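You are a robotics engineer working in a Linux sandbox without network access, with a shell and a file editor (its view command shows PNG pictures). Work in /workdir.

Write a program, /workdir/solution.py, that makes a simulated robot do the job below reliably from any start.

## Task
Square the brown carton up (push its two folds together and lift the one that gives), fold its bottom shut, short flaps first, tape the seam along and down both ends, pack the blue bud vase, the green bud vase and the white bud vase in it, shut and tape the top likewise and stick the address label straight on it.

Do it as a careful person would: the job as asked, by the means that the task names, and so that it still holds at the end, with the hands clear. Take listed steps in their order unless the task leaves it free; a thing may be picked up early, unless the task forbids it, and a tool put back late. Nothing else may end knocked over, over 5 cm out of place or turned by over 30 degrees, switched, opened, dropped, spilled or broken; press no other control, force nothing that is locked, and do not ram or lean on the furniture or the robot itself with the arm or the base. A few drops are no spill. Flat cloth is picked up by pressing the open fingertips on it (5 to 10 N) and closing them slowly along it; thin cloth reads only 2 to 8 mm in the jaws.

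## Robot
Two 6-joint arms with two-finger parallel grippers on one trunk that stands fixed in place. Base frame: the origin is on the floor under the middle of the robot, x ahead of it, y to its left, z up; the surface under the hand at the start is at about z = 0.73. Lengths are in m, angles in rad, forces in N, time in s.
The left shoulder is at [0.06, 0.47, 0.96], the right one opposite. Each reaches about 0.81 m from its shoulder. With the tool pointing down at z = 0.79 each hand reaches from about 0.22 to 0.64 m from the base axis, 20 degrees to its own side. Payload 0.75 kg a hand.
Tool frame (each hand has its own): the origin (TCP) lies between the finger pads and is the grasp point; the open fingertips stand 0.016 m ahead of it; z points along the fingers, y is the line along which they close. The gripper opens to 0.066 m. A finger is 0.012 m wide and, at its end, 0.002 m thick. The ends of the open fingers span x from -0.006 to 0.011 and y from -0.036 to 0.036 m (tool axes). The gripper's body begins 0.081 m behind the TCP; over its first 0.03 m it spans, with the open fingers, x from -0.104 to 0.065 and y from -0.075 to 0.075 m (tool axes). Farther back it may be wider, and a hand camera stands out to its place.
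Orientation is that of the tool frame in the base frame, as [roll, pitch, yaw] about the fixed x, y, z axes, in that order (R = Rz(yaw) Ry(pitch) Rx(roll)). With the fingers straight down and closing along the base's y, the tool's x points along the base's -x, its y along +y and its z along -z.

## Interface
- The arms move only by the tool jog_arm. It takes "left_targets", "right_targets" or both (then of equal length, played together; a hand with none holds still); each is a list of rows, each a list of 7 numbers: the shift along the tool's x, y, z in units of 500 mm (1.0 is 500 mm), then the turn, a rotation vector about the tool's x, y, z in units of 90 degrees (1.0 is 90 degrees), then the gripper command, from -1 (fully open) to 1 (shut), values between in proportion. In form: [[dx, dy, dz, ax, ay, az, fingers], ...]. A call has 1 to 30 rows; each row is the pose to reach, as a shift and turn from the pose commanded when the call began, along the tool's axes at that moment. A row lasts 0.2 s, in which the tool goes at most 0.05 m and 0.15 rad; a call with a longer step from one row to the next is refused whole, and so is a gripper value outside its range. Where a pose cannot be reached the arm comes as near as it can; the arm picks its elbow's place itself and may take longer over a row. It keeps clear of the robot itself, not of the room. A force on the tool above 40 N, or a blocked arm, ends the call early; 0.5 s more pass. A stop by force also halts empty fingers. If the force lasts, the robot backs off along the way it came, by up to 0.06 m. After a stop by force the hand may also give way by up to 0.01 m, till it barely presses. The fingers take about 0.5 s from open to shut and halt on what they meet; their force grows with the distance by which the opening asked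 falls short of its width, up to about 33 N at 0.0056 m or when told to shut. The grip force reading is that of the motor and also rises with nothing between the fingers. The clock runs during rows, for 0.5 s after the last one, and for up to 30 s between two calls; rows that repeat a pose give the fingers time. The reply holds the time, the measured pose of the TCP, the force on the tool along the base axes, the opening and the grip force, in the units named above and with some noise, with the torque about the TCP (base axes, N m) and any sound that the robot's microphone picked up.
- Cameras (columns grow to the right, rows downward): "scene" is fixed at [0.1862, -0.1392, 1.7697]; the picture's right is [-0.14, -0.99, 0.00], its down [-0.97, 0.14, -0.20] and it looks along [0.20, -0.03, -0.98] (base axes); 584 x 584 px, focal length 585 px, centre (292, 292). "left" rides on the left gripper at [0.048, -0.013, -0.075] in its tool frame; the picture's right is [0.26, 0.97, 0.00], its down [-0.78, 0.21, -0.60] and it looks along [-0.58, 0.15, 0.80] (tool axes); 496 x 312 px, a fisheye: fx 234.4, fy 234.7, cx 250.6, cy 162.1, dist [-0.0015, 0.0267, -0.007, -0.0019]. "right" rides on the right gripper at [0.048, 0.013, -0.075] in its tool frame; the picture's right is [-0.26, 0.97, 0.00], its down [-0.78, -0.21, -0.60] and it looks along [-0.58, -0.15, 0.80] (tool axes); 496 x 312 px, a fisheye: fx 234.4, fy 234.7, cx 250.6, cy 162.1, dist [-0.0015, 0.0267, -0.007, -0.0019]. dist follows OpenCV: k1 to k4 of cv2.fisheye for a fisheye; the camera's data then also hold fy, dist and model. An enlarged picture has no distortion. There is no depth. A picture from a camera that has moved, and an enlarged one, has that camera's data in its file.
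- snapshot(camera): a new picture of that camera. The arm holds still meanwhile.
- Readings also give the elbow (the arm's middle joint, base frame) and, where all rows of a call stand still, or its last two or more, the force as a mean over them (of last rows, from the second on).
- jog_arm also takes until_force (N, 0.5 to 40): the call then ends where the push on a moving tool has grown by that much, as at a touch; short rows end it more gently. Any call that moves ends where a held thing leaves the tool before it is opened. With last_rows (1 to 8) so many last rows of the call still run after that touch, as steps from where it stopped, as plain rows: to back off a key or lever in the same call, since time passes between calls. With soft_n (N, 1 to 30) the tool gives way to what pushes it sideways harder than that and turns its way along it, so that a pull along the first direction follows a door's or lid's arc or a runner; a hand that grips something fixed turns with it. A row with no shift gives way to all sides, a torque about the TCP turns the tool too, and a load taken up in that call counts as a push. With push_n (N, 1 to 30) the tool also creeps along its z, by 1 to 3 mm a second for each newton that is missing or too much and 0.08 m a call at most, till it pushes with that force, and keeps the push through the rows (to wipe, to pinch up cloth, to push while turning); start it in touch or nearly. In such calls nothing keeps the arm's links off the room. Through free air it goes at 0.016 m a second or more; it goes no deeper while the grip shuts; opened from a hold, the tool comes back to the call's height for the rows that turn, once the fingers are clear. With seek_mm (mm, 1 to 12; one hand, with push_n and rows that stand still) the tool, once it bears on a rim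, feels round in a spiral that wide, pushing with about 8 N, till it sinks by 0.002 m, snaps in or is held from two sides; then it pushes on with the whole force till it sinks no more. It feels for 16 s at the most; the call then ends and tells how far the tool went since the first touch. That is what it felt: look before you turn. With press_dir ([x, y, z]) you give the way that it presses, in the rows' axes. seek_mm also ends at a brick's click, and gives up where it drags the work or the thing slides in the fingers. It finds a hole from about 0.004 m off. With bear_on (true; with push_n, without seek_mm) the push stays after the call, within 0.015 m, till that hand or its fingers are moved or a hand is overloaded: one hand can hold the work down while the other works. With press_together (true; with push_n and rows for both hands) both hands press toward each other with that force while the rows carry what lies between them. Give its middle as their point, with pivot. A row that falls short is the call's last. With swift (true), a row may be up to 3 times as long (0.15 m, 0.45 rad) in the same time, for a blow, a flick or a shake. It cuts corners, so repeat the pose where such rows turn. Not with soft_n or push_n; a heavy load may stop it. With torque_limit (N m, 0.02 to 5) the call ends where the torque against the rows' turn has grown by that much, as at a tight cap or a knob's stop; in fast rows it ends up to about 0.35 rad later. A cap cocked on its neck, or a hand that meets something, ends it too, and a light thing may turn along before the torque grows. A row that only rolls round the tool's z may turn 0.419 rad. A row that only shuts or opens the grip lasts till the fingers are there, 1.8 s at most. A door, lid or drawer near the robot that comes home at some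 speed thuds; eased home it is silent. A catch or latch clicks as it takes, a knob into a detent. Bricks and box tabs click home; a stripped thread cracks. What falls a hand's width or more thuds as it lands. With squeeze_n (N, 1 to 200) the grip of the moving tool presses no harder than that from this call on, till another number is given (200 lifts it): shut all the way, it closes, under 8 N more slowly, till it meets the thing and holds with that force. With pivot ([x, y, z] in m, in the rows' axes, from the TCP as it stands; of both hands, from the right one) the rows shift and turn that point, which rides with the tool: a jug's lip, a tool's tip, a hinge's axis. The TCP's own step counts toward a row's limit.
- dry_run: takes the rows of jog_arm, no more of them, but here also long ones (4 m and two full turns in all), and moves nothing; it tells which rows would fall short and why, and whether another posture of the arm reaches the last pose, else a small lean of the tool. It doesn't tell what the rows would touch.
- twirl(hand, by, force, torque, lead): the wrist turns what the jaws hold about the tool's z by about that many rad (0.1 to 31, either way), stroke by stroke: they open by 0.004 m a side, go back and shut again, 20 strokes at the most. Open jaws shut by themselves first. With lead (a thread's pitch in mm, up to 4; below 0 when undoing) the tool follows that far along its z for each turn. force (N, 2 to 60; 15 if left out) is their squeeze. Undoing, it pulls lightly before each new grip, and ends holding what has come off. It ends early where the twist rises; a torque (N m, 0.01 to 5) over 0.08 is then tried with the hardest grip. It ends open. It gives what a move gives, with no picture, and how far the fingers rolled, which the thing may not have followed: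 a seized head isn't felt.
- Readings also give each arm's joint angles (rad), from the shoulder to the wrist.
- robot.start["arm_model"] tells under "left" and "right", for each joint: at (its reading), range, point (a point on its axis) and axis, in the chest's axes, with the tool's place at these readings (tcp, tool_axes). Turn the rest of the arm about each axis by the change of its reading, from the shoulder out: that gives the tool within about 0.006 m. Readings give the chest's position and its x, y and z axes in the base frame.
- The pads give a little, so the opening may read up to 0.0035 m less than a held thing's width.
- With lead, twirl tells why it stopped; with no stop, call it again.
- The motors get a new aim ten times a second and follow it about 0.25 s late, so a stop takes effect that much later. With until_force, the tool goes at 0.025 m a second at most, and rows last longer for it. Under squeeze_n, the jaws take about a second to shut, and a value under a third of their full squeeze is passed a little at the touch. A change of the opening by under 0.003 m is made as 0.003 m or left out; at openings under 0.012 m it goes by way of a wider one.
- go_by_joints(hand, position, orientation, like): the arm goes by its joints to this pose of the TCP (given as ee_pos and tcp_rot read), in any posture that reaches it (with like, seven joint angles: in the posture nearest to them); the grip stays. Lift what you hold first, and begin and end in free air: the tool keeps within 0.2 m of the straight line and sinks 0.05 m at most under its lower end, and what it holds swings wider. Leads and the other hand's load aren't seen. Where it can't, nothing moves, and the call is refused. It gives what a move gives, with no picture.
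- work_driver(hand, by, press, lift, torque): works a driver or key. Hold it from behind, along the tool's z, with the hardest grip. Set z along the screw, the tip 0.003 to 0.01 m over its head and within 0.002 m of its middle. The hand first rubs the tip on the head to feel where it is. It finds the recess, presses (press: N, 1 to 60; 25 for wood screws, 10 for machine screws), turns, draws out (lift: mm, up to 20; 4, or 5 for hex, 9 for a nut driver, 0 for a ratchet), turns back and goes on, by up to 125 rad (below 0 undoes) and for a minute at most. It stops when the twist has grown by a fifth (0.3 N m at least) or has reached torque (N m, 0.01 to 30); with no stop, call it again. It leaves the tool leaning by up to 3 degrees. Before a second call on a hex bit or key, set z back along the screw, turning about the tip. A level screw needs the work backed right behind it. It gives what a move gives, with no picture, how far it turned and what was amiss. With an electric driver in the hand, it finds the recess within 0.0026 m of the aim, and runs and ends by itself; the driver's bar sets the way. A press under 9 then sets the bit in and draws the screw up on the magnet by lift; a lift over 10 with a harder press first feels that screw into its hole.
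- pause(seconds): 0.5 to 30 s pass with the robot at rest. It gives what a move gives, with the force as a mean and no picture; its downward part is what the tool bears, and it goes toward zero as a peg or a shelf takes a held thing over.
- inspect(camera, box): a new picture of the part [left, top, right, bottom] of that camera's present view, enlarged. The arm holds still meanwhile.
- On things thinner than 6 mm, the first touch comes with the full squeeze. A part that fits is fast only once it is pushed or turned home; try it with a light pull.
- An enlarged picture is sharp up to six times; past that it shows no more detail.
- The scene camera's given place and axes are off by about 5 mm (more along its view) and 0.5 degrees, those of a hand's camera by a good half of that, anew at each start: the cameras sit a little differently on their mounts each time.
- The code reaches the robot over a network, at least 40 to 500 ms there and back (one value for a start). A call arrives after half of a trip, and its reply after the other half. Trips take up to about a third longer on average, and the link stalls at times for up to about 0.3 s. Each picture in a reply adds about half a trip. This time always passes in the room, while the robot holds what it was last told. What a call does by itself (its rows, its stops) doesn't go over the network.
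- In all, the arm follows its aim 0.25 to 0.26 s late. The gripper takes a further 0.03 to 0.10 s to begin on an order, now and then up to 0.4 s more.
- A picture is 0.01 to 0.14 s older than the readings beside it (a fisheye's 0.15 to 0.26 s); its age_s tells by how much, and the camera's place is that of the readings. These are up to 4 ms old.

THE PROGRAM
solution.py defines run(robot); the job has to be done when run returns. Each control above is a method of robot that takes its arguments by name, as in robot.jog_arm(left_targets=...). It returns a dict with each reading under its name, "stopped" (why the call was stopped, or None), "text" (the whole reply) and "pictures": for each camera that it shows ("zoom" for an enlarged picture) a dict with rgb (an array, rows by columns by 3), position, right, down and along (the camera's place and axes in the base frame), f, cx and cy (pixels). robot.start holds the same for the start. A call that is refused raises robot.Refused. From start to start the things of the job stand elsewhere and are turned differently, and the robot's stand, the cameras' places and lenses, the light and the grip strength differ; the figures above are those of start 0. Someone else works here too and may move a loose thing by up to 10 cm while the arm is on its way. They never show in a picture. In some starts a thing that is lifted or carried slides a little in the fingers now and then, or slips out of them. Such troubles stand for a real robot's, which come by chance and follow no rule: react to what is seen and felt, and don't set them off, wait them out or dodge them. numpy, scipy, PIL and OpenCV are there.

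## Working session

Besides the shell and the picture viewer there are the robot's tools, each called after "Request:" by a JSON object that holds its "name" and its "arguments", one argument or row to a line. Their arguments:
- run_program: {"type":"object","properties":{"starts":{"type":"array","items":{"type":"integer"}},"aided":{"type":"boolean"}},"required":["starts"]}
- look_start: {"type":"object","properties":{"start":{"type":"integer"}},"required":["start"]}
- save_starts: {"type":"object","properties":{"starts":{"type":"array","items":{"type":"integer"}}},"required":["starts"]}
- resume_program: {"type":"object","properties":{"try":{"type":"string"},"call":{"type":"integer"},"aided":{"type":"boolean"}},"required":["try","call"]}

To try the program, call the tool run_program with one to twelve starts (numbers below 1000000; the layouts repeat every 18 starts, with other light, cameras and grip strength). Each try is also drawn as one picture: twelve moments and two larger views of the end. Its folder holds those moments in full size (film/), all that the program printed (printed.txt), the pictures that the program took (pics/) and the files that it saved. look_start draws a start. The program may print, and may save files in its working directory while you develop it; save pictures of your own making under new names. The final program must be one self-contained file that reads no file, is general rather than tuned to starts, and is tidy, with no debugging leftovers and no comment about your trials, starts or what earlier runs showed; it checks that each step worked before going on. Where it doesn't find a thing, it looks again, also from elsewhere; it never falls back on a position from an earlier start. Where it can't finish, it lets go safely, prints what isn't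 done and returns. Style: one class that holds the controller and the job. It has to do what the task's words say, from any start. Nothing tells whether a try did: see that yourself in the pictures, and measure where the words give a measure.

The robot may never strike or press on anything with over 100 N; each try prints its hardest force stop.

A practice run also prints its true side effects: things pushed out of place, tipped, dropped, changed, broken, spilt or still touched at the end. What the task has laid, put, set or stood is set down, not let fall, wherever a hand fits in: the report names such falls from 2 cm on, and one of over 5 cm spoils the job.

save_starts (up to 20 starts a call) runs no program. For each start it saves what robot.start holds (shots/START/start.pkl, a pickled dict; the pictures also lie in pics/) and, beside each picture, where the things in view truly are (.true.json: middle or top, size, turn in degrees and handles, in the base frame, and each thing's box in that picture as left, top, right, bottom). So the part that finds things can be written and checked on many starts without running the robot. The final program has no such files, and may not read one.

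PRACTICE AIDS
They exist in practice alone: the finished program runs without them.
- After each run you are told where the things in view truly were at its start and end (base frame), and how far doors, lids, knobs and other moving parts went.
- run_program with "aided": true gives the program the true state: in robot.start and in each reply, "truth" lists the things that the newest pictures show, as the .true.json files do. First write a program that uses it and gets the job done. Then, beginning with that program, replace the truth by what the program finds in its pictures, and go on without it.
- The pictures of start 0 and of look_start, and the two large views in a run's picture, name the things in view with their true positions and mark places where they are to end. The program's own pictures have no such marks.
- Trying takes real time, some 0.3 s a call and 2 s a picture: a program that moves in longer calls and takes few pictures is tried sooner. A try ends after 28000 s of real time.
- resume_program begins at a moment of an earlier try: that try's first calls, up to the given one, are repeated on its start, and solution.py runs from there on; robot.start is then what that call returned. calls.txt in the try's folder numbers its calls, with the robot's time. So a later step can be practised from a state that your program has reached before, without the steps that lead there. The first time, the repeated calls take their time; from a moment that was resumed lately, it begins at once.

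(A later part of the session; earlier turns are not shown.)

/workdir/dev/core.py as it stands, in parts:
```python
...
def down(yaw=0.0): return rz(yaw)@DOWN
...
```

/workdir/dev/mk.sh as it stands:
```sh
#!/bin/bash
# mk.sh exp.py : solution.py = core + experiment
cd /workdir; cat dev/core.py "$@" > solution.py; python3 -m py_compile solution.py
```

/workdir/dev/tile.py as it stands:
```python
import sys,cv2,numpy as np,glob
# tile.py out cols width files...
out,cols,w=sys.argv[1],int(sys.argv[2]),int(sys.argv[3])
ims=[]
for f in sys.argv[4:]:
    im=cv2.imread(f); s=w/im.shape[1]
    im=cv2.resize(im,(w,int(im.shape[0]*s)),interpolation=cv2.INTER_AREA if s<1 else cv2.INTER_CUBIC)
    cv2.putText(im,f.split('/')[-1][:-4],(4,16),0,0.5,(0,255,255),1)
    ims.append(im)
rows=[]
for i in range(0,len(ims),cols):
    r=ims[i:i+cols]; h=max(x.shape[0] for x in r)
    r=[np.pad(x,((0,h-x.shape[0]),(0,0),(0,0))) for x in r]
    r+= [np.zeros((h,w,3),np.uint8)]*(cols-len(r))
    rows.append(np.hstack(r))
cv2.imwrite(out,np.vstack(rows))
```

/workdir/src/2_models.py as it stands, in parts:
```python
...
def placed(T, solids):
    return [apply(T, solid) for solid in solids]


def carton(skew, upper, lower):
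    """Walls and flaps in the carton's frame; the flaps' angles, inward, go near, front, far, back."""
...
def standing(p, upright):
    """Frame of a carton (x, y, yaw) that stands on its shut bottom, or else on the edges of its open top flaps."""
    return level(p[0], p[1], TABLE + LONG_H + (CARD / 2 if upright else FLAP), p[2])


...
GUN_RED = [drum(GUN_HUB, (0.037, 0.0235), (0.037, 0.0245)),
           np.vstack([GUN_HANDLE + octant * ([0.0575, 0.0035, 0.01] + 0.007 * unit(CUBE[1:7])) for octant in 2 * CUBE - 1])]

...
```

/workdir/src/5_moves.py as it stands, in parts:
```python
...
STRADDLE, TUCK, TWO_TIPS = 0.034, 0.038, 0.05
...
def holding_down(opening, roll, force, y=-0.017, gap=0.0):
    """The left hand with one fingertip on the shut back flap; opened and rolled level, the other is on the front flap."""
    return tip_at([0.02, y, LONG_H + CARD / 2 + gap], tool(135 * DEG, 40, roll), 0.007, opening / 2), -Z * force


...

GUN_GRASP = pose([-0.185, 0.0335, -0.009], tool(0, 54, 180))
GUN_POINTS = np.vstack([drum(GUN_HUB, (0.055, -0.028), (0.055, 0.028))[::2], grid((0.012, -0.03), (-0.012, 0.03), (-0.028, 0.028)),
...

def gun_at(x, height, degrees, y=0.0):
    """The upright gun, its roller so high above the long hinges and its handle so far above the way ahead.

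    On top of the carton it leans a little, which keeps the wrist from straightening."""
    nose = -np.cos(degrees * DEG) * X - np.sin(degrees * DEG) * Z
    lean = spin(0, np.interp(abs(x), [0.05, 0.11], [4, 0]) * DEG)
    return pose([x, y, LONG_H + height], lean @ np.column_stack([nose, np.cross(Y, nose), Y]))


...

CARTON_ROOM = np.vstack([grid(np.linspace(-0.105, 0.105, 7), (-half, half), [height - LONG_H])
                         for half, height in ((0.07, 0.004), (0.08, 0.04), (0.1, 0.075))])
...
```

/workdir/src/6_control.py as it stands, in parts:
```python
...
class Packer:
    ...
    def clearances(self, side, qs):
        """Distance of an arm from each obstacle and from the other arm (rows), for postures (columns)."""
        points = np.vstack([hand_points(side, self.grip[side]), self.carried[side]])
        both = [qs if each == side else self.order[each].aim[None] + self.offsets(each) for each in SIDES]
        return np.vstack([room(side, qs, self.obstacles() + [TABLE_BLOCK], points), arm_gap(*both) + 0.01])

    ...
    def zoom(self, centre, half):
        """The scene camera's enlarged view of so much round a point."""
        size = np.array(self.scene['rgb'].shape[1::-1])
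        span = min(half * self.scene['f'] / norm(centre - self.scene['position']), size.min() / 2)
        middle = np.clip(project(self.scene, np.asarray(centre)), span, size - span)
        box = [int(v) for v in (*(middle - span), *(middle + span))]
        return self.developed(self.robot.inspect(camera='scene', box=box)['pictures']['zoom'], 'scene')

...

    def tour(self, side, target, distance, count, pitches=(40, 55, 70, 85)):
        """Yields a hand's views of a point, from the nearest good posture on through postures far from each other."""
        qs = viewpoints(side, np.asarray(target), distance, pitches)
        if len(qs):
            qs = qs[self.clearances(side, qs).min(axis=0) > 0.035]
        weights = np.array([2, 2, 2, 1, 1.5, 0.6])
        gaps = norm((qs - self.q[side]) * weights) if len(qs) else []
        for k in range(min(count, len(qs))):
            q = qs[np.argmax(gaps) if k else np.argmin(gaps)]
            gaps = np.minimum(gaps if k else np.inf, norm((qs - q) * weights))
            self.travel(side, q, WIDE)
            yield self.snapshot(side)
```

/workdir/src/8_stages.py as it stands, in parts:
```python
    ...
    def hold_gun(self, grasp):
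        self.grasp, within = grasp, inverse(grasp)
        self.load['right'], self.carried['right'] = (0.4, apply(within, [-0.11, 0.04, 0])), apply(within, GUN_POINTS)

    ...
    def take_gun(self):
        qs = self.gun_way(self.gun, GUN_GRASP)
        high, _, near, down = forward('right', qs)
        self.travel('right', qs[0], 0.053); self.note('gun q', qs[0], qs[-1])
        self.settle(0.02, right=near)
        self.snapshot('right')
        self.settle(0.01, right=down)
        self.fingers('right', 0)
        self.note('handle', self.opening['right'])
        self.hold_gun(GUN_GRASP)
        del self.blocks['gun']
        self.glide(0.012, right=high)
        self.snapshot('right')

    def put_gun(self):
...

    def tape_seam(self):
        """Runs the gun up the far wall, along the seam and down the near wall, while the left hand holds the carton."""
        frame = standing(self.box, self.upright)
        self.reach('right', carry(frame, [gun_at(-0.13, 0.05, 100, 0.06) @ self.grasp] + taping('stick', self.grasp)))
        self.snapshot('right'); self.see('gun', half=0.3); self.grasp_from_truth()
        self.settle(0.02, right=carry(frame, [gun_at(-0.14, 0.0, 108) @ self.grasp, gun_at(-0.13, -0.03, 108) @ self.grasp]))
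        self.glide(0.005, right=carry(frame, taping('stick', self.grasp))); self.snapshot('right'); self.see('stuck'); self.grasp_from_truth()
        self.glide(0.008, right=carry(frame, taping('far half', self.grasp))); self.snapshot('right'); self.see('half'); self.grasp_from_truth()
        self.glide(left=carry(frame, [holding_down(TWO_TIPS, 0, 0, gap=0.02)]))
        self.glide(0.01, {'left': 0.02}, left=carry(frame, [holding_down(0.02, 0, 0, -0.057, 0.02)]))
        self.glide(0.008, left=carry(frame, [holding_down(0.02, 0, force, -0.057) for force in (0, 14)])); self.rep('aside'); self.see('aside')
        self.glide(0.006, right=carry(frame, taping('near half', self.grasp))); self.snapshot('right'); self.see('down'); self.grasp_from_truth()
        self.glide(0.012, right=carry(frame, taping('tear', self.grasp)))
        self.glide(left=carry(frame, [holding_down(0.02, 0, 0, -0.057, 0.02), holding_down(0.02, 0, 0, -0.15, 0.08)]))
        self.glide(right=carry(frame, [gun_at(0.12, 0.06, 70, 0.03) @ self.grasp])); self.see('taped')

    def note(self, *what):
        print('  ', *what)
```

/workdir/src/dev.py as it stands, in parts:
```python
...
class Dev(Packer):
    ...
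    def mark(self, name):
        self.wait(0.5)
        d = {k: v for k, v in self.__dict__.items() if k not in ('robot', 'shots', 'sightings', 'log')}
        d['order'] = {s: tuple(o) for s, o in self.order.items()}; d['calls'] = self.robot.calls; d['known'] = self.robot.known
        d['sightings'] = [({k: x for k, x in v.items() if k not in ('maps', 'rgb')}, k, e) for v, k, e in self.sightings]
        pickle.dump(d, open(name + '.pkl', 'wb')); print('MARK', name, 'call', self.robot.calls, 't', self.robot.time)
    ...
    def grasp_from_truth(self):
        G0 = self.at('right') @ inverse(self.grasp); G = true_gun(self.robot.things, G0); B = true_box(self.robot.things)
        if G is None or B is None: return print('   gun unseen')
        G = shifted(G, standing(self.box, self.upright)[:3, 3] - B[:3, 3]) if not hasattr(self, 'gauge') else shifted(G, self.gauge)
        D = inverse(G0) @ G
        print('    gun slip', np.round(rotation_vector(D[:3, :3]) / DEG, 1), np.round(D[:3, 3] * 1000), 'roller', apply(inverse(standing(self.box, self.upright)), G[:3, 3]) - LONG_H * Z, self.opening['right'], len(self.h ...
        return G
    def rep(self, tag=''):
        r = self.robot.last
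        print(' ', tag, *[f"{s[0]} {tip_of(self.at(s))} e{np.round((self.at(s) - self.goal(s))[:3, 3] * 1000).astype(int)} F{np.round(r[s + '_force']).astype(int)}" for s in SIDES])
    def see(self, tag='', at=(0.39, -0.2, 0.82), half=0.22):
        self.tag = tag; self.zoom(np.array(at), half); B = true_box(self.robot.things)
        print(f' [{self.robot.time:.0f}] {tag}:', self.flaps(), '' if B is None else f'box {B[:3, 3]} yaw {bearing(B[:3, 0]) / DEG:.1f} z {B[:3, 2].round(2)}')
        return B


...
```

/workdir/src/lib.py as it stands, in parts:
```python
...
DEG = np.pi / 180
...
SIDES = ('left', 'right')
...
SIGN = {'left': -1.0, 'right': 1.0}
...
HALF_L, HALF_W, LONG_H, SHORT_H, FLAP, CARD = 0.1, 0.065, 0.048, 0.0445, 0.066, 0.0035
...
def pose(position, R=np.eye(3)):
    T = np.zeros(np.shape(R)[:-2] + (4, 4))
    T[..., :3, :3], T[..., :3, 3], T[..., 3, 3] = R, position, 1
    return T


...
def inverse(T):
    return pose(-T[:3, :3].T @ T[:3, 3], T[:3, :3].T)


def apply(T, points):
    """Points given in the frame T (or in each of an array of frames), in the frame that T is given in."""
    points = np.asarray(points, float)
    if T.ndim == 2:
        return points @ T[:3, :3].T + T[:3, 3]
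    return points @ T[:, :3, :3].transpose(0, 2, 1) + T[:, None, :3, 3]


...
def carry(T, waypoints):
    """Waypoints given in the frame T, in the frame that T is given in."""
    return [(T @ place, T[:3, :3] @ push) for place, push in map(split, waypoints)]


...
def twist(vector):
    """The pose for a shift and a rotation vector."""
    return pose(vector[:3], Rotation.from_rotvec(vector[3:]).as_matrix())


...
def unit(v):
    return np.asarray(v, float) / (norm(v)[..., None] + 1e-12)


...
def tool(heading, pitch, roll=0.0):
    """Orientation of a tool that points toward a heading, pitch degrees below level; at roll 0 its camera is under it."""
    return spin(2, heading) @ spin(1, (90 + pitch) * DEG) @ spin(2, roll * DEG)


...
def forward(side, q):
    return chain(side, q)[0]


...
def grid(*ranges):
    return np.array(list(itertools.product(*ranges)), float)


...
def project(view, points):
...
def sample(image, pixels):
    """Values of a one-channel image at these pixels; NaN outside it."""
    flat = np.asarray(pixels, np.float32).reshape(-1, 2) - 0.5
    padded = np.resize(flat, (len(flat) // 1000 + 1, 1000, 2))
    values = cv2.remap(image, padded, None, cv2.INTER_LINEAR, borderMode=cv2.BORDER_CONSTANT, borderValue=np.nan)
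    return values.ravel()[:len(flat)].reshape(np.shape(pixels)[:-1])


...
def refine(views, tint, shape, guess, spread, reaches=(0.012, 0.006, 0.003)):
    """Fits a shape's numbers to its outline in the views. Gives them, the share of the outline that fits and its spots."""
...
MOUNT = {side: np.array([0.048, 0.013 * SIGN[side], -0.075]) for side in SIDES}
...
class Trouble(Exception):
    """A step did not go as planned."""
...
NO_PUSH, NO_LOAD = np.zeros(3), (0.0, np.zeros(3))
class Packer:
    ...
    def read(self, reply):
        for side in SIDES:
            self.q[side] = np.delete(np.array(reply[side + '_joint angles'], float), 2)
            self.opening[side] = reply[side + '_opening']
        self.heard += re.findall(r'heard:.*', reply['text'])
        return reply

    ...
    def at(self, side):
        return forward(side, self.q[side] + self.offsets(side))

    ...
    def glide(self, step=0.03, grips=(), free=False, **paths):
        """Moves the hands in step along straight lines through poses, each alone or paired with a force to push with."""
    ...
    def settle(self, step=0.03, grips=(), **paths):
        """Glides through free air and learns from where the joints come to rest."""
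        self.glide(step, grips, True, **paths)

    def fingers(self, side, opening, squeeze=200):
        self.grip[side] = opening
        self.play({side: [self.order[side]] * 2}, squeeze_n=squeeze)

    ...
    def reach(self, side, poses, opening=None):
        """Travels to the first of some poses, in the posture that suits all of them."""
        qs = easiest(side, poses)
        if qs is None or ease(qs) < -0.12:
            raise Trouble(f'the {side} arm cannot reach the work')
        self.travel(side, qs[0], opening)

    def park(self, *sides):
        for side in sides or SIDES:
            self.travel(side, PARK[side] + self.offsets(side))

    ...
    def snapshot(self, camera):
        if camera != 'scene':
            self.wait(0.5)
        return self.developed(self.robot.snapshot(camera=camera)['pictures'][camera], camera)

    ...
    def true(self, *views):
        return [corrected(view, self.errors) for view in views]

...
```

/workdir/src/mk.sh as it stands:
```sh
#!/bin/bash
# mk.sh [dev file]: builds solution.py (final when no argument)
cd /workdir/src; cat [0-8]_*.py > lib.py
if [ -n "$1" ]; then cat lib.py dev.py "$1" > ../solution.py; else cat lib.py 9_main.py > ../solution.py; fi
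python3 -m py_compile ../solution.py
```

```bash
cd /workdir/src; python3 - <<'E'
s=open('2_models.py').read()
s=s.replace("[0.0575, 0.0035, 0.01]","[0.0575, 0.0035, 0.009]")
open('2_models.py','w').write(s)
s=open('5_moves.py').read()
s=s.replace("tool(0, 54, 180))","tool(0, 51, 180))")
a=s.index('def gun_at'); b=s.index('CARTON_ROOM')
s=s[:a]+'''ROLLER_OUT, ROLLER_UP = HALF_L + CARD + 0.012, CARD / 2 + 0.012


def gun_at(x, height, degrees, y=0.0):
    """The upright gun, its roller so high above the long hinges and its handle so far above the way ahead."""
    nose = -np.cos(degrees * DEG) * X - np.sin(degrees * DEG) * Z
    return pose([x, y, LONG_H + height], np.column_stack([nose, np.cross(Y, nose), Y]))


TAPE_WAY = [gun_at(-0.135, 0.05, 100, 0.06), gun_at(-0.125, -0.035, 108), gun_at(-0.1, 0.014, 85), gun_at(-0.04, 0.014, 85),
            gun_at(0.02, 0.014, 83), gun_at(0.06, 0.014, 70), gun_at(0.1, 0.014, 55), gun_at(0.116, -0.044, 30)]
'''+s[b:]
open('5_moves.py','w').write(s)
s=open('8_stages.py').read()
a=s.index('    def tape_seam'); b=s.index('    def note(self')
s=s[:a]+'''    def measure_grasp(self):
        """Finds with the hand's camera how the gun sits in the fingers."""
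        view, hand, within = self.true(self.snapshot('right')), self.at('right'), inverse(self.grasp)
        slip, share, _ = refine(view, 'red', lambda p: placed(hand @ twist(p) @ within, GUN_RED), np.zeros(6),
                                [0.01, 0.002, 0.01, 0.02, 0.2, 0.02], (0.02, 0.012, 0.006, 0.003))
        self.note('slip', slip[:3] * 1000, slip[3:] / DEG, share)
        if share < 0.5 or not 0.017 < self.opening['right'] < 0.028:
            raise Trouble('the tape gun is not in the fingers as it should be')
        self.hold_gun(self.grasp @ inverse(twist(slip)))

    def run_gun(self, step, *spots):
        """Leads the roller through spots: x, height and the handle's angle, then the push along the seam and down."""
        frame, self.heard = standing(self.box, self.upright), []
        waypoints = [(gun_at(*spot[:3]) @ self.grasp, np.array([spot[3], 0, -spot[4]]) if spot[3:] else NO_PUSH) for spot in spots]
        self.glide(step, right=carry(frame, waypoints))
        self.note('gun', spots[-1], (inverse(frame) @ self.at('right') @ inverse(self.grasp))[:3, 3] - LONG_H * Z, self.heard)
        return ' '.join(self.heard)

    def start_tape(self):
        """Presses the tape's end on the far wall, till the roll is heard to unwind, and takes the roller over the edge."""
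        clear, touch = -ROLLER_OUT - 0.009, -ROLLER_OUT
        self.run_gun(0.02, (clear - 0.015, 0, 108), (clear - 0.005, -0.03, 108))
        for height, force in ((-0.0335, 6), (-0.0305, 7), (-0.0275, 9)):
            self.run_gun(0.005, (clear, height, 108), (touch, height, 108), (touch, height, 108, force, force / 2))
            if 'rip' in self.run_gun(0.005, (clear, height, 108), (clear, -0.008, 108)):
                break
        else:
            raise Trouble('the tape did not stick to the wall')
        self.run_gun(0.005, (touch, -0.008, 108), (touch, -0.008, 108, 5, 2), (clear, -0.008, 108))
        self.run_gun(0.008, (clear, ROLLER_UP + 0.011, 100), (-0.094, ROLLER_UP + 0.011, 88), (-0.094, ROLLER_UP + 0.003, 85))

    def roll_tape(self, height, stretch):
        """Rolls lightly along the top and presses at each place, which also tells how high the top is. Gives that height."""
        for x, degrees in stretch:
            if 'snap' in self.run_gun(0.008, (x, height, degrees, 1.5, 2), (x, height, degrees, 0, 6)):
                raise Trouble('the tape has torn')
            roller = inverse(standing(self.box, self.upright)) @ self.at('right') @ inverse(self.grasp)
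            height = np.clip(roller[2, 3] - LONG_H + 0.0005, ROLLER_UP - 0.009, ROLLER_UP + 0.009)
            self.run_gun(0.008, (x, height, degrees, 1.5, 2))
        return height

    def tape_seam(self):
        """Runs the gun up the far wall, along the seam and down the near wall, while the left hand holds the carton."""
        frame = standing(self.box, self.upright)
        self.reach('right', [frame @ T @ self.grasp for T in TAPE_WAY])
        self.measure_grasp(); self.see('gun', half=0.3); self.grasp_from_truth()
        self.start_tape(); self.measure_grasp()
        height = self.roll_tape(ROLLER_UP - 0.001, [(-0.094, 85), (-0.052, 85), (-0.01, 85)]); self.measure_grasp(); self.see('half'); self.grasp_from_truth()
        self.glide(left=carry(frame, [holding_down(TWO_TIPS, 0, 0, gap=0.02)]))
        self.glide(0.01, {'left': 0.02}, left=carry(frame, [holding_down(0.02, 0, 0, -0.057, 0.02)]))
        self.glide(0.008, left=carry(frame, [holding_down(0.02, 0, force, -0.057) for force in (0, 14)])); self.rep('aside')
        height = self.roll_tape(height, [(0.025, 81), (0.06, 68), (0.094, 55)]); self.measure_grasp(); self.see('along'); self.grasp_from_truth()
        clear, touch = ROLLER_OUT + 0.008, ROLLER_OUT
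        self.run_gun(0.006, (0.1, height + 0.008, 50), (clear, height + 0.002, 40), (clear, -0.0115, 32), (touch, -0.0115, 32),
                     (touch, -0.0115, 32, -6, 3))
        self.run_gun(0.006, (touch, -0.0435, 30, -6, 5)); self.see('down'); self.grasp_from_truth()
        self.run_gun(0.012, (clear, -0.0435, 30), (0.19, 0.0365, 45))
        self.glide(left=carry(frame, [holding_down(0.02, 0, 0, -0.057, 0.02), holding_down(0.02, 0, 0, -0.15, 0.08)]))
        self.glide(right=carry(frame, [gun_at(0.12, 0.06, 70, 0.03) @ self.grasp])); self.measure_grasp(); self.see('taped')

'''+s[b:]
s=s.replace("        self.snapshot('right')\n        self.settle(0.01, right=down)","        self.settle(0.01, right=down)").replace("        self.glide(0.012, right=high)\n        self.snapshot('right')","        self.glide(0.012, right=high)\n        self.measure_grasp()")
open('8_stages.py','w').write(s)
E
cat > x/tape.py <<'E'
STATE='079_start3/held'
def experiment(J):
    J.tag='gun'; J.take_gun(); J.tape_seam(); J.put_gun(); J.park(); J.see('end',half=0.14); J.mark('taped')
E
./mk.sh x/tape.py
```

```text
(no output)
```

Request:
{"name": "resume_program", "arguments": {
  "try": "079_start3",
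  "call": 254,
  "aided": true
}}

```text
start 3: the program ran to its end; ended at 476 s after 20 calls; force stops 0; side effects: parcel back bottom is still touched; parcel front bottom is still touched; parcel gun is still touched; picture: runs/080_start3/film.png
truly, at the start (base frame, m): bud vase middle [0.38, 0.05, 0.777], turned 71.0 degrees; brown carton inside top [0.447, -0.244, 0.798], turned -109.0 degrees; bud vase middle [0.356, -0.044, 0.777], turned 71.0 degrees; bud vase middle [0.447, -0.019, 0.777], turned 71.0 degrees; address label middle [0.59, 0.017, 0.805], turned -110.0 degrees; brown carton back bottom flap middle [0.368, -0.354, 0.74], turned to 0.0 degrees (shut 90.0, open 0.0); brown carton back wall middle [0.445, -0.38, 0.74], turned to 178.0 degrees (shut 90.0, open 0.0); brown carton front bottom flap middle [0.41, -0.231, 0.732], turned to 0.0 degrees (shut 90.0, open 0.0); brown carton left bottom flap middle [0.425, -0.199, 0.738], turned to 0.0 degrees (shut 90.0, open 0.0); brown carton left wall middle [0.498, -0.224, 0.738], turned to 2.0 degrees (shut 90.0, open 0.0); brown carton back top flap middle [0.522, -0.407, 0.74], turned to 0.0 degrees (shut 90.0, open 0.0); brown carton front top flap middle [0.564, -0.284, 0.732], turned to 0.0 degrees (shut 90.0, open 0.0); brown carton left top flap middle [0.571, -0.249, 0.738], turned to 0.0 degrees (shut 90.0, open 0.0); vase board middle [0.405, -0.01, 0.736], turned -109.0 degrees; red tape gun middle [0.47, -0.57, 0.759], turned -10.0 degrees
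truly, at the end (base frame, m): brown carton middle [0.346, -0.23, 0.844], turned -39.0 degrees; bud vase middle [0.393, 0.086, 0.777], turned 71.0 degrees; brown carton inside top [0.388, -0.178, 0.886], turned -39.0 degrees; bud vase middle [0.369, -0.007, 0.777], turned 71.0 degrees; bud vase middle [0.46, 0.017, 0.777], turned 71.0 degrees; address label middle [0.59, 0.017, 0.805], turned -110.0 degrees; brown carton left bottom flap middle [0.335, -0.136, 0.888], turned to 90.0 degrees (shut 90.0, open 0.0); brown carton back bottom flap middle [0.41, -0.153, 0.892], turned to 90.4 degrees (shut 90.0, open 0.0); brown carton front bottom flap middle [0.367, -0.204, 0.892], turned to 90.4 degrees (shut 90.0, open 0.0); red tape gun middle [0.554, -0.317, 0.997], turned 132.0 degrees; brown carton left wall middle [0.309, -0.114, 0.844], turned to 89.3 degrees (shut 90.0, open 0.0); brown carton back wall middle [0.431, -0.127, 0.844], turned to 90.7 degrees (shut 90.0, open 0.0); brown carton right bottom flap middle [0.442, -0.222, 0.888], turned to 90.0 degrees (shut 90.0, open 0.0); brown carton left top flap middle [0.309, -0.114, 0.766], turned to -0.0 degrees (shut 90.0, open 0.0); brown carton right wall middle [0.468, -0.243, 0.844], turned to 89.3 degrees (shut 90.0, open 0.0); brown carton back top flap middle [0.431, -0.128, 0.763], turned to 0.8 degrees (shut 90.0, open 0.0)
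truly, parts that move: brown carton back bottom flap turns from 90 (shut) to 0 (open) degrees: 0 at the start, -28.5 to 90.4 on the way, 90.4 at the end; brown carton back wall turns from 90 (shut) to 0 (open) degrees: 178 at the start, 87.6 to 178 on the way, 90.7 at the end; brown carton front bottom flap turns from 90 (shut) to 0 (open) degrees: 0 at the start, -26.1 to 90.4 on the way, 90.4 at the end; brown carton left bottom flap turns from 90 (shut) to 0 (open) degrees: 0 at the start, 0 to 141.6 on the way, 90 at the end; brown carton left wall turns from 90 (shut) to 0 (open) degrees: 2 at the start, 2 to 92.4 on the way, 89.3 at the end; brown carton back top flap turns from 90 (shut) to 0 (open) degrees: 0 at the start, 0 to 1.6 on the way, 0.8 at the end; brown carton front top flap turns from 90 (shut) to 0 (open) degrees: 0 at the start, 0 to 2.2 on the way, 0.6 at the end; brown carton left top flap turns from 90 (shut) to 0 (open) degrees: 0 at the start, 0 to 0 on the way, -0 at the end
   gun q [-0.401  0.054  2.396  1.395  0.207  1.493] [-0.401  0.492  2.405  2.663  0.455  0.178]
   handle 0.0219
   slip [ 6.592 -2.837  3.646] [-0.074 -2.261 -0.007] 0.9545454545454546
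   slip [-0.395  0.394  1.107] [-0.053  0.846  0.087] 0.9555555555555556
 [460] gun: bbf=90.4 btf=0.8 bw=90.7 fbf=90.4 lbf=90.0 ltf=-0.0 lw=89.3 rbf=90.0 rw=89.3 box [ 0.389 -0.179  0.844] yaw -39.3 z [ 0.  0. -1.]
    gun slip [1.  2.1 0. ] [-3. -3. -0.] roller [-0.133  0.059  0.053] 0.0219 0 []
   gun (-0.1295, -0.03, 108) [-0.131 -0.002 -0.023] []
   gun (-0.1155, -0.0335, 108, 6, 3.0) [-0.114  0.003 -0.041] ['heard: rip']
   gun (-0.1245, -0.008, 108) [-0.122  0.001 -0.013] []
   gun (-0.1155, -0.0305, 108, 7, 3.5) [-0.111  0.003 -0.038] ['heard: rip']
   gun (-0.1245, -0.008, 108) [-0.122  0.001 -0.012] []
   gun (-0.1155, -0.0275, 108, 9, 4.5) [-0.109  0.005 -0.037] ['heard: rip']
   gun (-0.1245, -0.008, 108) [-0.122  0.001 -0.014] []
Traceback (most recent call last):
  File "solution.py", line 1651, in run
    try: experiment(job)
         ~~~~~~~~~~^^^^^
  File "solution.py", line 1657, in experiment
    J.tag='gun'; J.take_gun(); J.tape_seam(); J.put_gun(); J.park(); J.see('end',half=0.14); J.mark('taped')
                               ~~~~~~~~~~~^^
  File "solution.py", line 1530, in tape_seam
    self.start_tape(); self.measure_grasp()
    ~~~~~~~~~~~~~~~^^
  File "solution.py", line 1511, in start_tape
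    raise Trouble('the tape did not stick to the wall')
<run_path>.Trouble: the tape did not stick to the wall

end 475.8 calls 274 real 34
```

```bash
cd /workdir/src; python3 - <<'E'
s=open('8_stages.py').read()
a=s.index("        for height, force in ((-0.0335"); b=s.index("        self.run_gun(0.008, (clear, ROLLER_UP + 0.011, 100)")
s=s[:a]+'''        for height, force in ((-0.029, 6), (-0.025, 7), (-0.021, 9)):
            if 'rip' in self.run_gun(0.005, (clear, height, 108), (touch, height, 108), (touch, height, 108, force, 3)):
                break
        else:
            raise Trouble('the tape did not stick to the wall')
        self.run_gun(0.005, (clear, height, 108), (clear, -0.008, 108), (touch, -0.008, 108), (touch, -0.008, 108, 6, 3))
        self.run_gun(0.005, (clear, -0.008, 108))
'''+s[b:]
open('8_stages.py','w').write(s)
E
./mk.sh x/tape.py
```

```text
(no output)
```

Request:
{"name": "resume_program", "arguments": {
  "try": "079_start3",
  "call": 254,
  "aided": true
}}

```text
start 3: the program ran to its end; ended at 548 s after 64 calls; force stops 0; side effects: none; picture: runs/081_start3/film.png
truly, at the start (base frame, m): bud vase middle [0.38, 0.05, 0.777], turned 71.0 degrees; brown carton inside top [0.447, -0.244, 0.798], turned -109.0 degrees; bud vase middle [0.356, -0.044, 0.777], turned 71.0 degrees; bud vase middle [0.447, -0.019, 0.777], turned 71.0 degrees; address label middle [0.59, 0.017, 0.805], turned -110.0 degrees; brown carton back bottom flap middle [0.368, -0.354, 0.74], turned to 0.0 degrees (shut 90.0, open 0.0); brown carton back wall middle [0.445, -0.38, 0.74], turned to 178.0 degrees (shut 90.0, open 0.0); brown carton front bottom flap middle [0.41, -0.231, 0.732], turned to 0.0 degrees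 (shut 90.0, open 0.0); brown carton left bottom flap middle [0.425, -0.199, 0.738], turned to 0.0 degrees (shut 90.0, open 0.0); brown carton left wall middle [0.498, -0.224, 0.738], turned to 2.0 degrees (shut 90.0, open 0.0); brown carton back top flap middle [0.522, -0.407, 0.74], turned to 0.0 degrees (shut 90.0, open 0.0); brown carton front top flap middle [0.564, -0.284, 0.732], turned to 0.0 degrees (shut 90.0, open 0.0); brown carton left top flap middle [0.571, -0.249, 0.738], turned to 0.0 degrees (shut 90.0, open 0.0); vase board middle [0.405, -0.01, 0.736], turned -109.0 degrees; red tape gun middle [0.47, -0.57, 0.759], turned -10.0 degrees
truly, at the end (base frame, m): brown carton middle [0.346, -0.23, 0.844], turned -39.0 degrees; bud vase middle [0.393, 0.086, 0.777], turned 71.0 degrees; brown carton inside top [0.388, -0.178, 0.886], turned -39.0 degrees; bud vase middle [0.369, -0.007, 0.777], turned 71.0 degrees; bud vase middle [0.46, 0.017, 0.777], turned 71.0 degrees; address label middle [0.59, 0.017, 0.805], turned -110.0 degrees; brown carton left bottom flap middle [0.335, -0.136, 0.888], turned to 90.0 degrees (shut 90.0, open 0.0); brown carton front bottom flap middle [0.367, -0.205, 0.892], turned to 90.3 degrees (shut 90.0, open 0.0); brown carton left wall middle [0.309, -0.115, 0.844], turned to 89.3 degrees (shut 90.0, open 0.0); brown carton back bottom flap middle [0.41, -0.153, 0.892], turned to 90.3 degrees (shut 90.0, open 0.0); brown carton right bottom flap middle [0.442, -0.222, 0.888], turned to 90.0 degrees (shut 90.0, open 0.0); brown carton front top flap middle [0.346, -0.23, 0.763], turned to 0.6 degrees (shut 90.0, open 0.0); brown carton left top flap middle [0.309, -0.115, 0.767], turned to -0.0 degrees (shut 90.0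, open 0.0); brown carton back wall middle [0.431, -0.127, 0.844], turned to 90.7 degrees (shut 90.0, open 0.0); brown carton right wall middle [0.468, -0.243, 0.844], turned to 89.3 degrees (shut 90.0, open 0.0); brown carton back top flap middle [0.431, -0.128, 0.763], turned to 0.7 degrees (shut 90.0, open 0.0)
truly, parts that move: brown carton back bottom flap turns from 90 (shut) to 0 (open) degrees: 0 at the start, 0 to 90.4 on the way, 90.3 at the end; brown carton back wall turns from 90 (shut) to 0 (open) degrees: 178 at the start, 90.7 to 178 on the way, 90.7 at the end; brown carton front bottom flap turns from 90 (shut) to 0 (open) degrees: 0 at the start, 0 to 90.4 on the way, 90.3 at the end; brown carton left bottom flap turns from 90 (shut) to 0 (open) degrees: 0 at the start, 0 to 90 on the way, 90 at the end; brown carton left wall turns from 90 (shut) to 0 (open) degrees: 2 at the start, 2 to 89.3 on the way, 89.3 at the end; brown carton back top flap turns from 90 (shut) to 0 (open) degrees: 0 at the start, 0 to 0.8 on the way, 0.7 at the end; brown carton front top flap turns from 90 (shut) to 0 (open) degrees: 0 at the start, 0 to 0.6 on the way, 0.6 at the end; brown carton left top flap turns from 90 (shut) to 0 (open) degrees: 0 at the start, 0 to 0 on the way, -0 at the end
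84), 85, 1.5, 2) [-0.091 -0.003  0.013] []
   gun (-0.052, np.float64(0.012964993904154384), 85, 0, 6) [-0.051  0.     0.012] ['heard: rip']
   gun (-0.052, np.float64(0.012667996229457565), 85, 1.5, 2) [-0.051  0.     0.012] []
   gun (-0.01, np.float64(0.012667996229457565), 85, 0, 6) [-0.009 -0.     0.012] ['heard: rip']
   gun (-0.01, np.float64(0.012566134050948294), 85, 1.5, 2) [-0.007 -0.001  0.013] []
   slip [-0.05  -0.072  0.404] [-0.053  0.211  0.071] 0.9545454545454546
 [483] half: bbf=90.4 btf=0.7 bw=90.7 fbf=90.4 lbf=90.0 ltf=-0.0 lw=89.3 rbf=90.0 rw=89.3 box [ 0.388 -0.179  0.844] yaw -39.3 z [-0.  0. -1.]
    gun slip [1.1 2.1 0.4] [-3. -3. -2.] roller [-0.004 -0.002  0.015] 0.0219 0 []
  aside l [ 0.403 -0.127  0.897] e[1 2 1] F[ 10 -13  19] r [ 0.423 -0.181  1.086] e[-2  2  0] F[ 6  3 -2]
   gun (0.025, np.float64(0.012566134050948294), 81, 0, 6) [ 0.025 -0.     0.013] ['heard: rip']
   gun (0.025, np.float64(0.013183484597082615), 81, 1.5, 2) [0.027 0.    0.013] []
   gun (0.06, np.float64(0.013183484597082615), 68, 0, 6) [ 0.058 -0.001  0.014] ['heard: rip']
   gun (0.06, np.float64(0.014011691993914652), 68, 1.5, 2) [ 0.062 -0.001  0.013] []
   gun (0.094, np.float64(0.014011691993914652), 55, 0, 6) [0.091 0.001 0.013] []
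   gun (0.094, np.float64(0.013830928644926424), 55, 1.5, 2) [ 0.096 -0.001  0.014] []
   slip [0.574 0.088 0.425] [ 0.065 -0.06  -0.054] 0.9772727272727273
 [500] along: bbf=90.3 btf=0.7 bw=90.7 fbf=90.3 lbf=90.0 ltf=-0.0 lw=89.3 rbf=90.0 rw=89.3 box [ 0.388 -0.179  0.844] yaw -39.3 z [-0.  0. -1.]
    gun slip [0.3 1.9 0.5] [-3. -5.  0.] roller [ 0.101 -0.002  0.014] 0.0219 0 []
   gun (0.1155, -0.0115, 32, -6, 3) [ 0.109  0.    -0.012] []
   gun (0.1155, -0.0435, 30, -6, 5) [ 0.108  0.005 -0.048] []
 [509] down: bbf=90.3 btf=0.7 bw=90.7 fbf=90.3 lbf=90.0 ltf=-0.0 lw=89.3 rbf=90.0 rw=89.3 box [ 0.389 -0.179  0.844] yaw -39.3 z [-0. -0. -1.]
    gun slip [-0.   1.9 -1.2] [ -4. -10.   1.] roller [ 0.117  0.006 -0.054] 0.0219 0 []
   >> 299 ['heard: snap']
   gun (0.19, 0.0365, 45) [ 0.188 -0.001  0.035] ['heard: snap']
   slip [ 0.548 -0.131 -1.169] [-0.042 -1.853  1.486] 0.8604651162790697
 [517] taped: bbf=90.3 btf=0.7 bw=90.7 fbf=90.3 lbf=90.0 lw=89.3 rbf=90.0 rw=89.3 box [ 0.388 -0.179  0.844] yaw -39.1 z [ 0.  0. -1.]
 [546] end: bbf=90.3 btf=0.7 bw=90.7 fbf=90.3 lbf=90.0 ltf=-0.0 lw=89.3 rbf=90.0 rw=89.3 box [ 0.388 -0.179  0.844] yaw -39.1 z [-0.  0. -1.]
MARK taped call 318 t 547.6
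end 547.6 calls 318 real 91
```

```bash
cd /workdir; head -14 runs/081_start3/printed.txt | cut -c1-200; F=$(ls runs/081_start3/pics/*zoom.png | tail -5); python3 dev/tile.py view/a.png 3 420 $F
```

```text
   gun q [-0.401  0.054  2.396  1.395  0.207  1.493] [-0.401  0.492  2.405  2.663  0.455  0.178]
   handle 0.0219
   slip [ 6.401 -1.976  3.553] [-0.08  -2.635  0.017] 0.9772727272727273
   slip [-0.13  -0.211  0.229] [-0.054  0.689  0.058] 0.9318181818181818
 [460] gun: bbf=90.4 btf=0.8 bw=90.7 fbf=90.4 lbf=90.0 ltf=-0.0 lw=89.3 rbf=90.0 rw=89.3 box [ 0.389 -0.179  0.844] yaw -39.3 z [ 0.  0. -1.]
    gun slip [1.1 1.8 0.1] [-3. -2. -0.] roller [-0.135  0.059  0.053] 0.0219 0 []
   gun (-0.1295, -0.03, 108) [-0.129 -0.004 -0.022] []
   gun (-0.1155, -0.029, 108, 6, 3) [-0.112  0.001 -0.036] ['heard: rip']
   gun (-0.1155, -0.008, 108, 6, 3) [-0.112  0.003 -0.015] ['heard: rip']
   gun (-0.1245, -0.008, 108) [-0.124  0.002 -0.007] []
   gun (-0.094, 0.01675, 85) [-0.094 -0.     0.015] []
   slip [ 0.448  0.403 -0.207] [ 0.059 -0.124 -0.546] 1.0
   gun (-0.094, 0.012750000000000001, 85, 0, 6) [-0.091 -0.003  0.012] ['heard: rip']
   gun (-0.094, np.float64(0.012964993904154384), 85, 1.5, 2) [-0.091 -0.003  0.013] []
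```

View /workdir/view/a.png

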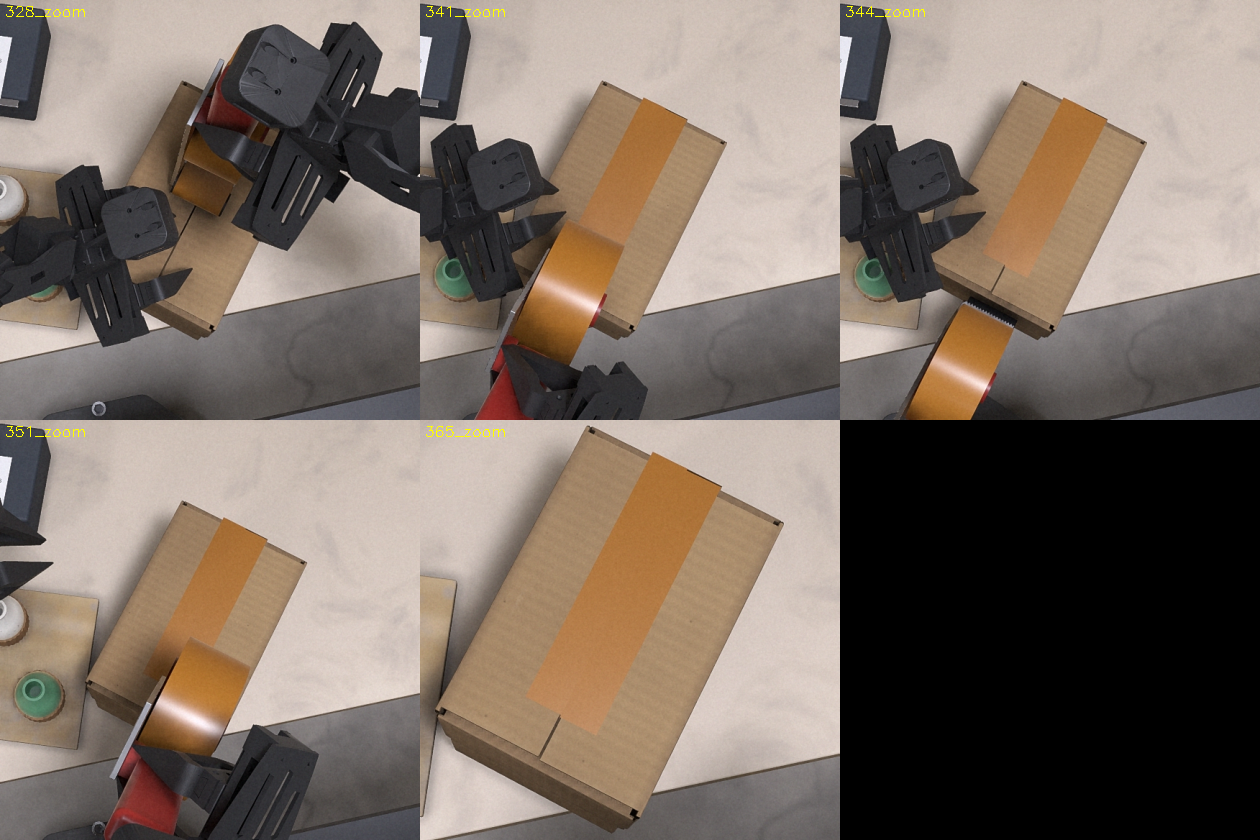

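```bash
cd /workdir/src; python3 - <<'E'
s=open('8_stages.py').read()
s=s.replace("[(0.025, 81), (0.06, 68), (0.094, 55)]","[(0.022, 82), (0.054, 70), (0.083, 59)]").replace("[(-0.094, 85), (-0.052, 85), (-0.01, 85)]","[(-0.09, 85), (-0.05, 85), (-0.01, 85)]")
s=s.replace("(-0.094, ROLLER_UP + 0.011, 88), (-0.094, ROLLER_UP + 0.003, 85)","(-0.09, ROLLER_UP + 0.011, 88), (-0.09, ROLLER_UP + 0.003, 85)").replace("degrees, 1.5, 2)","degrees, 2, 3)")
a=s.index("        clear, touch = ROLLER_OUT + 0.008"); b=s.index("        self.glide(left=carry(frame, [holding_down(0.02, 0, 0, -0.057, 0.02), holding_down(0.02, 0, 0, -0.15")
s=s[:a]+"        self.end_tape(height)\n"+s[b:]
s=s.replace('''    def tape_seam(self):''','''    def end_tape(self, height):
        """Takes the roller over the near edge, rolls the tape down the wall and tears it off."""
        clear, touch = ROLLER_OUT + 0.008, ROLLER_OUT
        self.run_gun(0.006, (0.095, height, 55, 2, 3), (0.1, height + 0.008, 50), (clear, height + 0.002, 40), (clear, -0.011, 32))
        for force in (8, 11, 14):
            if 'rip' in self.run_gun(0.006, (touch, -0.011, 32), (touch, -0.011, 32, -force, 3)):
                break
        self.run_gun(0.005, (touch, -0.034, 30, -force, 5), (touch, -0.034, 30, -force - 2, 4)); self.see('down'); self.grasp_from_truth()
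        self.run_gun(0.012, (clear, -0.036, 30), (0.19, 0.0365, 45))

    def tape_is_on(self):
        """Looks at the seam from above and at both end walls, to see whether the tape lies all along them."""
        frame, shares = standing(self.box, self.upright), []

        def share(view, spots):
            return np.mean(sample(self.true(view)[0]['maps']['tape'], project(self.true(view)[0], apply(frame, spots))) > 0.5)

        self.park()
        shares.append(share(self.zoom(frame[:3, 3], 0.16), grid(np.linspace(-0.094, 0.094, 30), (-0.008, 0.008), [LONG_H])))
        for side in SIDES:
            leg = grid([-SIGN[side] * (HALF_L + CARD)], (-0.008, 0.008), LONG_H - np.linspace(0.005, 0.028, 8))
            for view in self.tour(side, apply(frame, leg.mean(axis=0)), 0.2, 1, (55, 70, 85, 100), -SIGN[side] * frame[:3, 0]):
                shares.append(share(view, leg))
            self.park(side)
        self.note('tape', shares)
        return min(shares) > 0.85

    def tape_seam(self):''')
s=s.replace("self.note('gun', spots[-1],","self.note('gun', np.array(spots[-1]),")
open('8_stages.py','w').write(s)
s=open('6_control.py').read()
s=s.replace("pitches=(40, 55, 70, 85)):","pitches=(40, 55, 70, 85), facing=Z):").replace('''            qs = qs[self.clearances(side, qs).min(axis=0) > 0.035]
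''','''            sights = unit(apply(forward(side, qs), MOUNT[side][None])[:, 0] - target)
            qs = qs[(self.clearances(side, qs).min(axis=0) > 0.035) & (sights @ facing > 0.4)]
''')
open('6_control.py','w').write(s)
E
cat > x/tape.py <<'E'
STATE='079_start3/held'
def experiment(J):
    J.tag='gun'; J.take_gun(); J.tape_seam(); J.put_gun(); J.tape_is_on(); J.mark('taped')
E
./mk.sh x/tape.py
```

```text
(no output)
```

Request:
{"name": "resume_program", "arguments": {
  "try": "079_start3",
  "call": 254,
  "aided": true
}}

```text
start 3: the program ran to its end; ended at 564 s after 75 calls; force stops 0; side effects: none; picture: runs/082_start3/film.png
truly, at the start (base frame, m): bud vase middle [0.38, 0.05, 0.777], turned 71.0 degrees; brown carton inside top [0.447, -0.244, 0.798], turned -109.0 degrees; bud vase middle [0.356, -0.044, 0.777], turned 71.0 degrees; bud vase middle [0.447, -0.019, 0.777], turned 71.0 degrees; address label middle [0.59, 0.017, 0.805], turned -110.0 degrees; brown carton back bottom flap middle [0.368, -0.354, 0.74], turned to 0.0 degrees (shut 90.0, open 0.0); brown carton back wall middle [0.445, -0.38, 0.74], turned to 178.0 degrees (shut 90.0, open 0.0); brown carton front bottom flap middle [0.41, -0.231, 0.732], turned to 0.0 degrees (shut 90.0, open 0.0); brown carton left bottom flap middle [0.425, -0.199, 0.738], turned to 0.0 degrees (shut 90.0, open 0.0); brown carton left wall middle [0.498, -0.224, 0.738], turned to 2.0 degrees (shut 90.0, open 0.0); brown carton back top flap middle [0.522, -0.407, 0.74], turned to 0.0 degrees (shut 90.0, open 0.0); brown carton front top flap middle [0.564, -0.284, 0.732], turned to 0.0 degrees (shut 90.0, open 0.0); brown carton left top flap middle [0.571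, -0.249, 0.738], turned to 0.0 degrees (shut 90.0, open 0.0); vase board middle [0.405, -0.01, 0.736], turned -109.0 degrees; red tape gun middle [0.47, -0.57, 0.759], turned -10.0 degrees
truly, at the end (base frame, m): brown carton middle [0.346, -0.23, 0.844], turned -39.0 degrees; bud vase middle [0.393, 0.086, 0.777], turned 71.0 degrees; brown carton inside top [0.388, -0.179, 0.886], turned -39.0 degrees; bud vase middle [0.369, -0.007, 0.777], turned 71.0 degrees; bud vase middle [0.46, 0.017, 0.777], turned 71.0 degrees; address label middle [0.59, 0.017, 0.805], turned -110.0 degrees; brown carton left bottom flap middle [0.335, -0.136, 0.888], turned to 90.0 degrees (shut 90.0, open 0.0); brown carton front bottom flap middle [0.367, -0.205, 0.892], turned to 90.3 degrees (shut 90.0, open 0.0); brown carton left wall middle [0.309, -0.115, 0.844], turned to 89.3 degrees (shut 90.0, open 0.0); brown carton back bottom flap middle [0.41, -0.153, 0.892], turned to 90.3 degrees (shut 90.0, open 0.0); brown carton front top flap middle [0.346, -0.23, 0.763], turned to 0.7 degrees (shut 90.0, open 0.0); brown carton right bottom flap middle [0.442, -0.222, 0.888], turned to 90.0 degrees (shut 90.0, open 0.0); brown carton left top flap middle [0.309, -0.115, 0.767], turned to -0.0 degrees (shut 90.0, open 0.0); brown carton back wall middle [0.431, -0.127, 0.844], turned to 90.7 degrees (shut 90.0, open 0.0); brown carton right wall middle [0.468, -0.243, 0.844], turned to 89.3 degrees (shut 90.0, open 0.0); brown carton back top flap middle [0.431, -0.128, 0.763], turned to 0.6 degrees (shut 90.0, open 0.0)
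truly, parts that move: brown carton back bottom flap turns from 90 (shut) to 0 (open) degrees: 0 at the start, 0 to 90.4 on the way, 90.3 at the end; brown carton back wall turns from 90 (shut) to 0 (open) degrees: 178 at the start, 90.7 to 178 on the way, 90.7 at the end; brown carton front bottom flap turns from 90 (shut) to 0 (open) degrees: 0 at the start, 0 to 90.4 on the way, 90.3 at the end; brown carton left bottom flap turns from 90 (shut) to 0 (open) degrees: 0 at the start, 0 to 90 on the way, 90 at the end; brown carton left wall turns from 90 (shut) to 0 (open) degrees: 2 at the start, 2 to 89.3 on the way, 89.3 at the end; brown carton back top flap turns from 90 (shut) to 0 (open) degrees: 0 at the start, 0 to 0.8 on the way, 0.6 at the end; brown carton front top flap turns from 90 (shut) to 0 (open) degrees: 0 at the start, 0 to 0.7 on the way, 0.7 at the end; brown carton left top flap turns from 90 (shut) to 0 (open) degrees: 0 at the start, 0 to 0 on the way, -0 at the end
 85.     0.     6.   ] [-0.088  0.     0.011] ['heard: rip']
   gun [-0.09   0.012 85.     2.     3.   ] [-0.086 -0.     0.011] []
   gun [-0.05   0.012 85.     0.     6.   ] [-0.05   0.001  0.011] ['heard: rip']
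   gun [-0.05   0.012 85.     2.     3.   ] [-0.047  0.     0.011] []
   gun [-0.01   0.012 85.     0.     6.   ] [-0.01   0.001  0.011] ['heard: rip']
   gun [-0.01   0.012 85.     2.     3.   ] [-0.007  0.001  0.012] []
   slip [-0.893 -1.131  0.373] [-0.038  0.011  0.016] 0.9333333333333333
 [483] half: bbf=90.4 btf=0.7 bw=90.7 fbf=90.4 lbf=90.0 ltf=-0.0 lw=89.3 rbf=90.0 rw=89.3 box [ 0.388 -0.179  0.844] yaw -39.1 z [-0.  0. -1.]
    gun slip [1.2 2.  0.5] [-3. -2. -3.] roller [-0.004 -0.002  0.015] 0.0219 0 []
  aside l [ 0.401 -0.128  0.898] e[-1  1  2] F[ 10 -14  20] r [ 0.422 -0.182  1.084] e[-4  2 -1] F[ 3  1 -6]
   gun [ 0.022  0.012 82.     0.     6.   ] [ 0.022 -0.     0.012] ['heard: rip']
   gun [ 0.022  0.012 82.     2.     3.   ] [0.023 0.001 0.012] []
   gun [ 0.054  0.012 70.     0.     6.   ] [ 0.051 -0.001  0.013] ['heard: rip']
   gun [ 0.054  0.013 70.     2.     3.   ] [ 0.057 -0.     0.012] []
   gun [ 0.083  0.013 59.     0.     6.   ] [ 0.081 -0.     0.013] ['heard: rip']
   gun [ 0.083  0.013 59.     2.     3.   ] [ 0.082 -0.     0.014] []
   slip [-0.043 -0.033 -0.246] [ 0.017 -0.443 -0.001] 0.9555555555555556
 [499] along: bbf=90.3 btf=0.6 bw=90.7 fbf=90.3 lbf=90.0 ltf=-0.0 lw=89.3 rbf=90.0 rw=89.3 box [ 0.388 -0.179  0.844] yaw -39.2 z [-0. -0. -1.]
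    gun slip [-0.8  1.6  0.5] [-3. -4.  1.] roller [ 0.087 -0.001  0.014] 0.0219 0 []
   gun [ 0.123 -0.011 32.   ] [ 0.122 -0.001 -0.007] []
   gun [ 0.116 -0.011 32.    -8.     3.   ] [ 0.107  0.001 -0.014] ['heard: rip']
   gun [  0.116  -0.034  30.    -10.      4.   ] [ 0.104  0.007 -0.035] ['heard: rip']
 [510] down: bbf=90.3 btf=0.6 bw=90.7 fbf=90.3 lbf=90.0 ltf=-0.0 lw=89.3 rbf=90.0 rw=89.3 box [ 0.388 -0.179  0.844] yaw -39.1 z [-0.  0. -1.]
    gun slip [ 0.8  1.4 -2.5] [ -5. -14.   2.] roller [ 0.115  0.008 -0.045] 0.0224 1 ['heard: rip']
   >> 300 ['heard: snap']
   gun [ 0.19   0.036 45.   ] [0.189 0.002 0.034] ['heard: snap']
   slip [ 1.168 -1.186  0.013] [-0.042 -2.444  3.208] 0.8809523809523809
 [518] taped: bbf=90.3 btf=0.6 bw=90.7 fbf=90.3 lbf=90.0 lw=89.3 rbf=90.0 rw=89.3 box [ 0.388 -0.179  0.844] yaw -39.1 z [ 0.  0. -1.]
   tape [np.float64(0.6833333333333333), np.float64(1.0), np.float64(1.0)]
MARK taped call 329 t 563.5
end 563.5 calls 329 real 102
```

```bash
cd /workdir; F=$(ls runs/082_start3/pics/*.png | tail -3); python3 dev/tile.py view/a.png 3 500 $F
```

```text
(no output)
```

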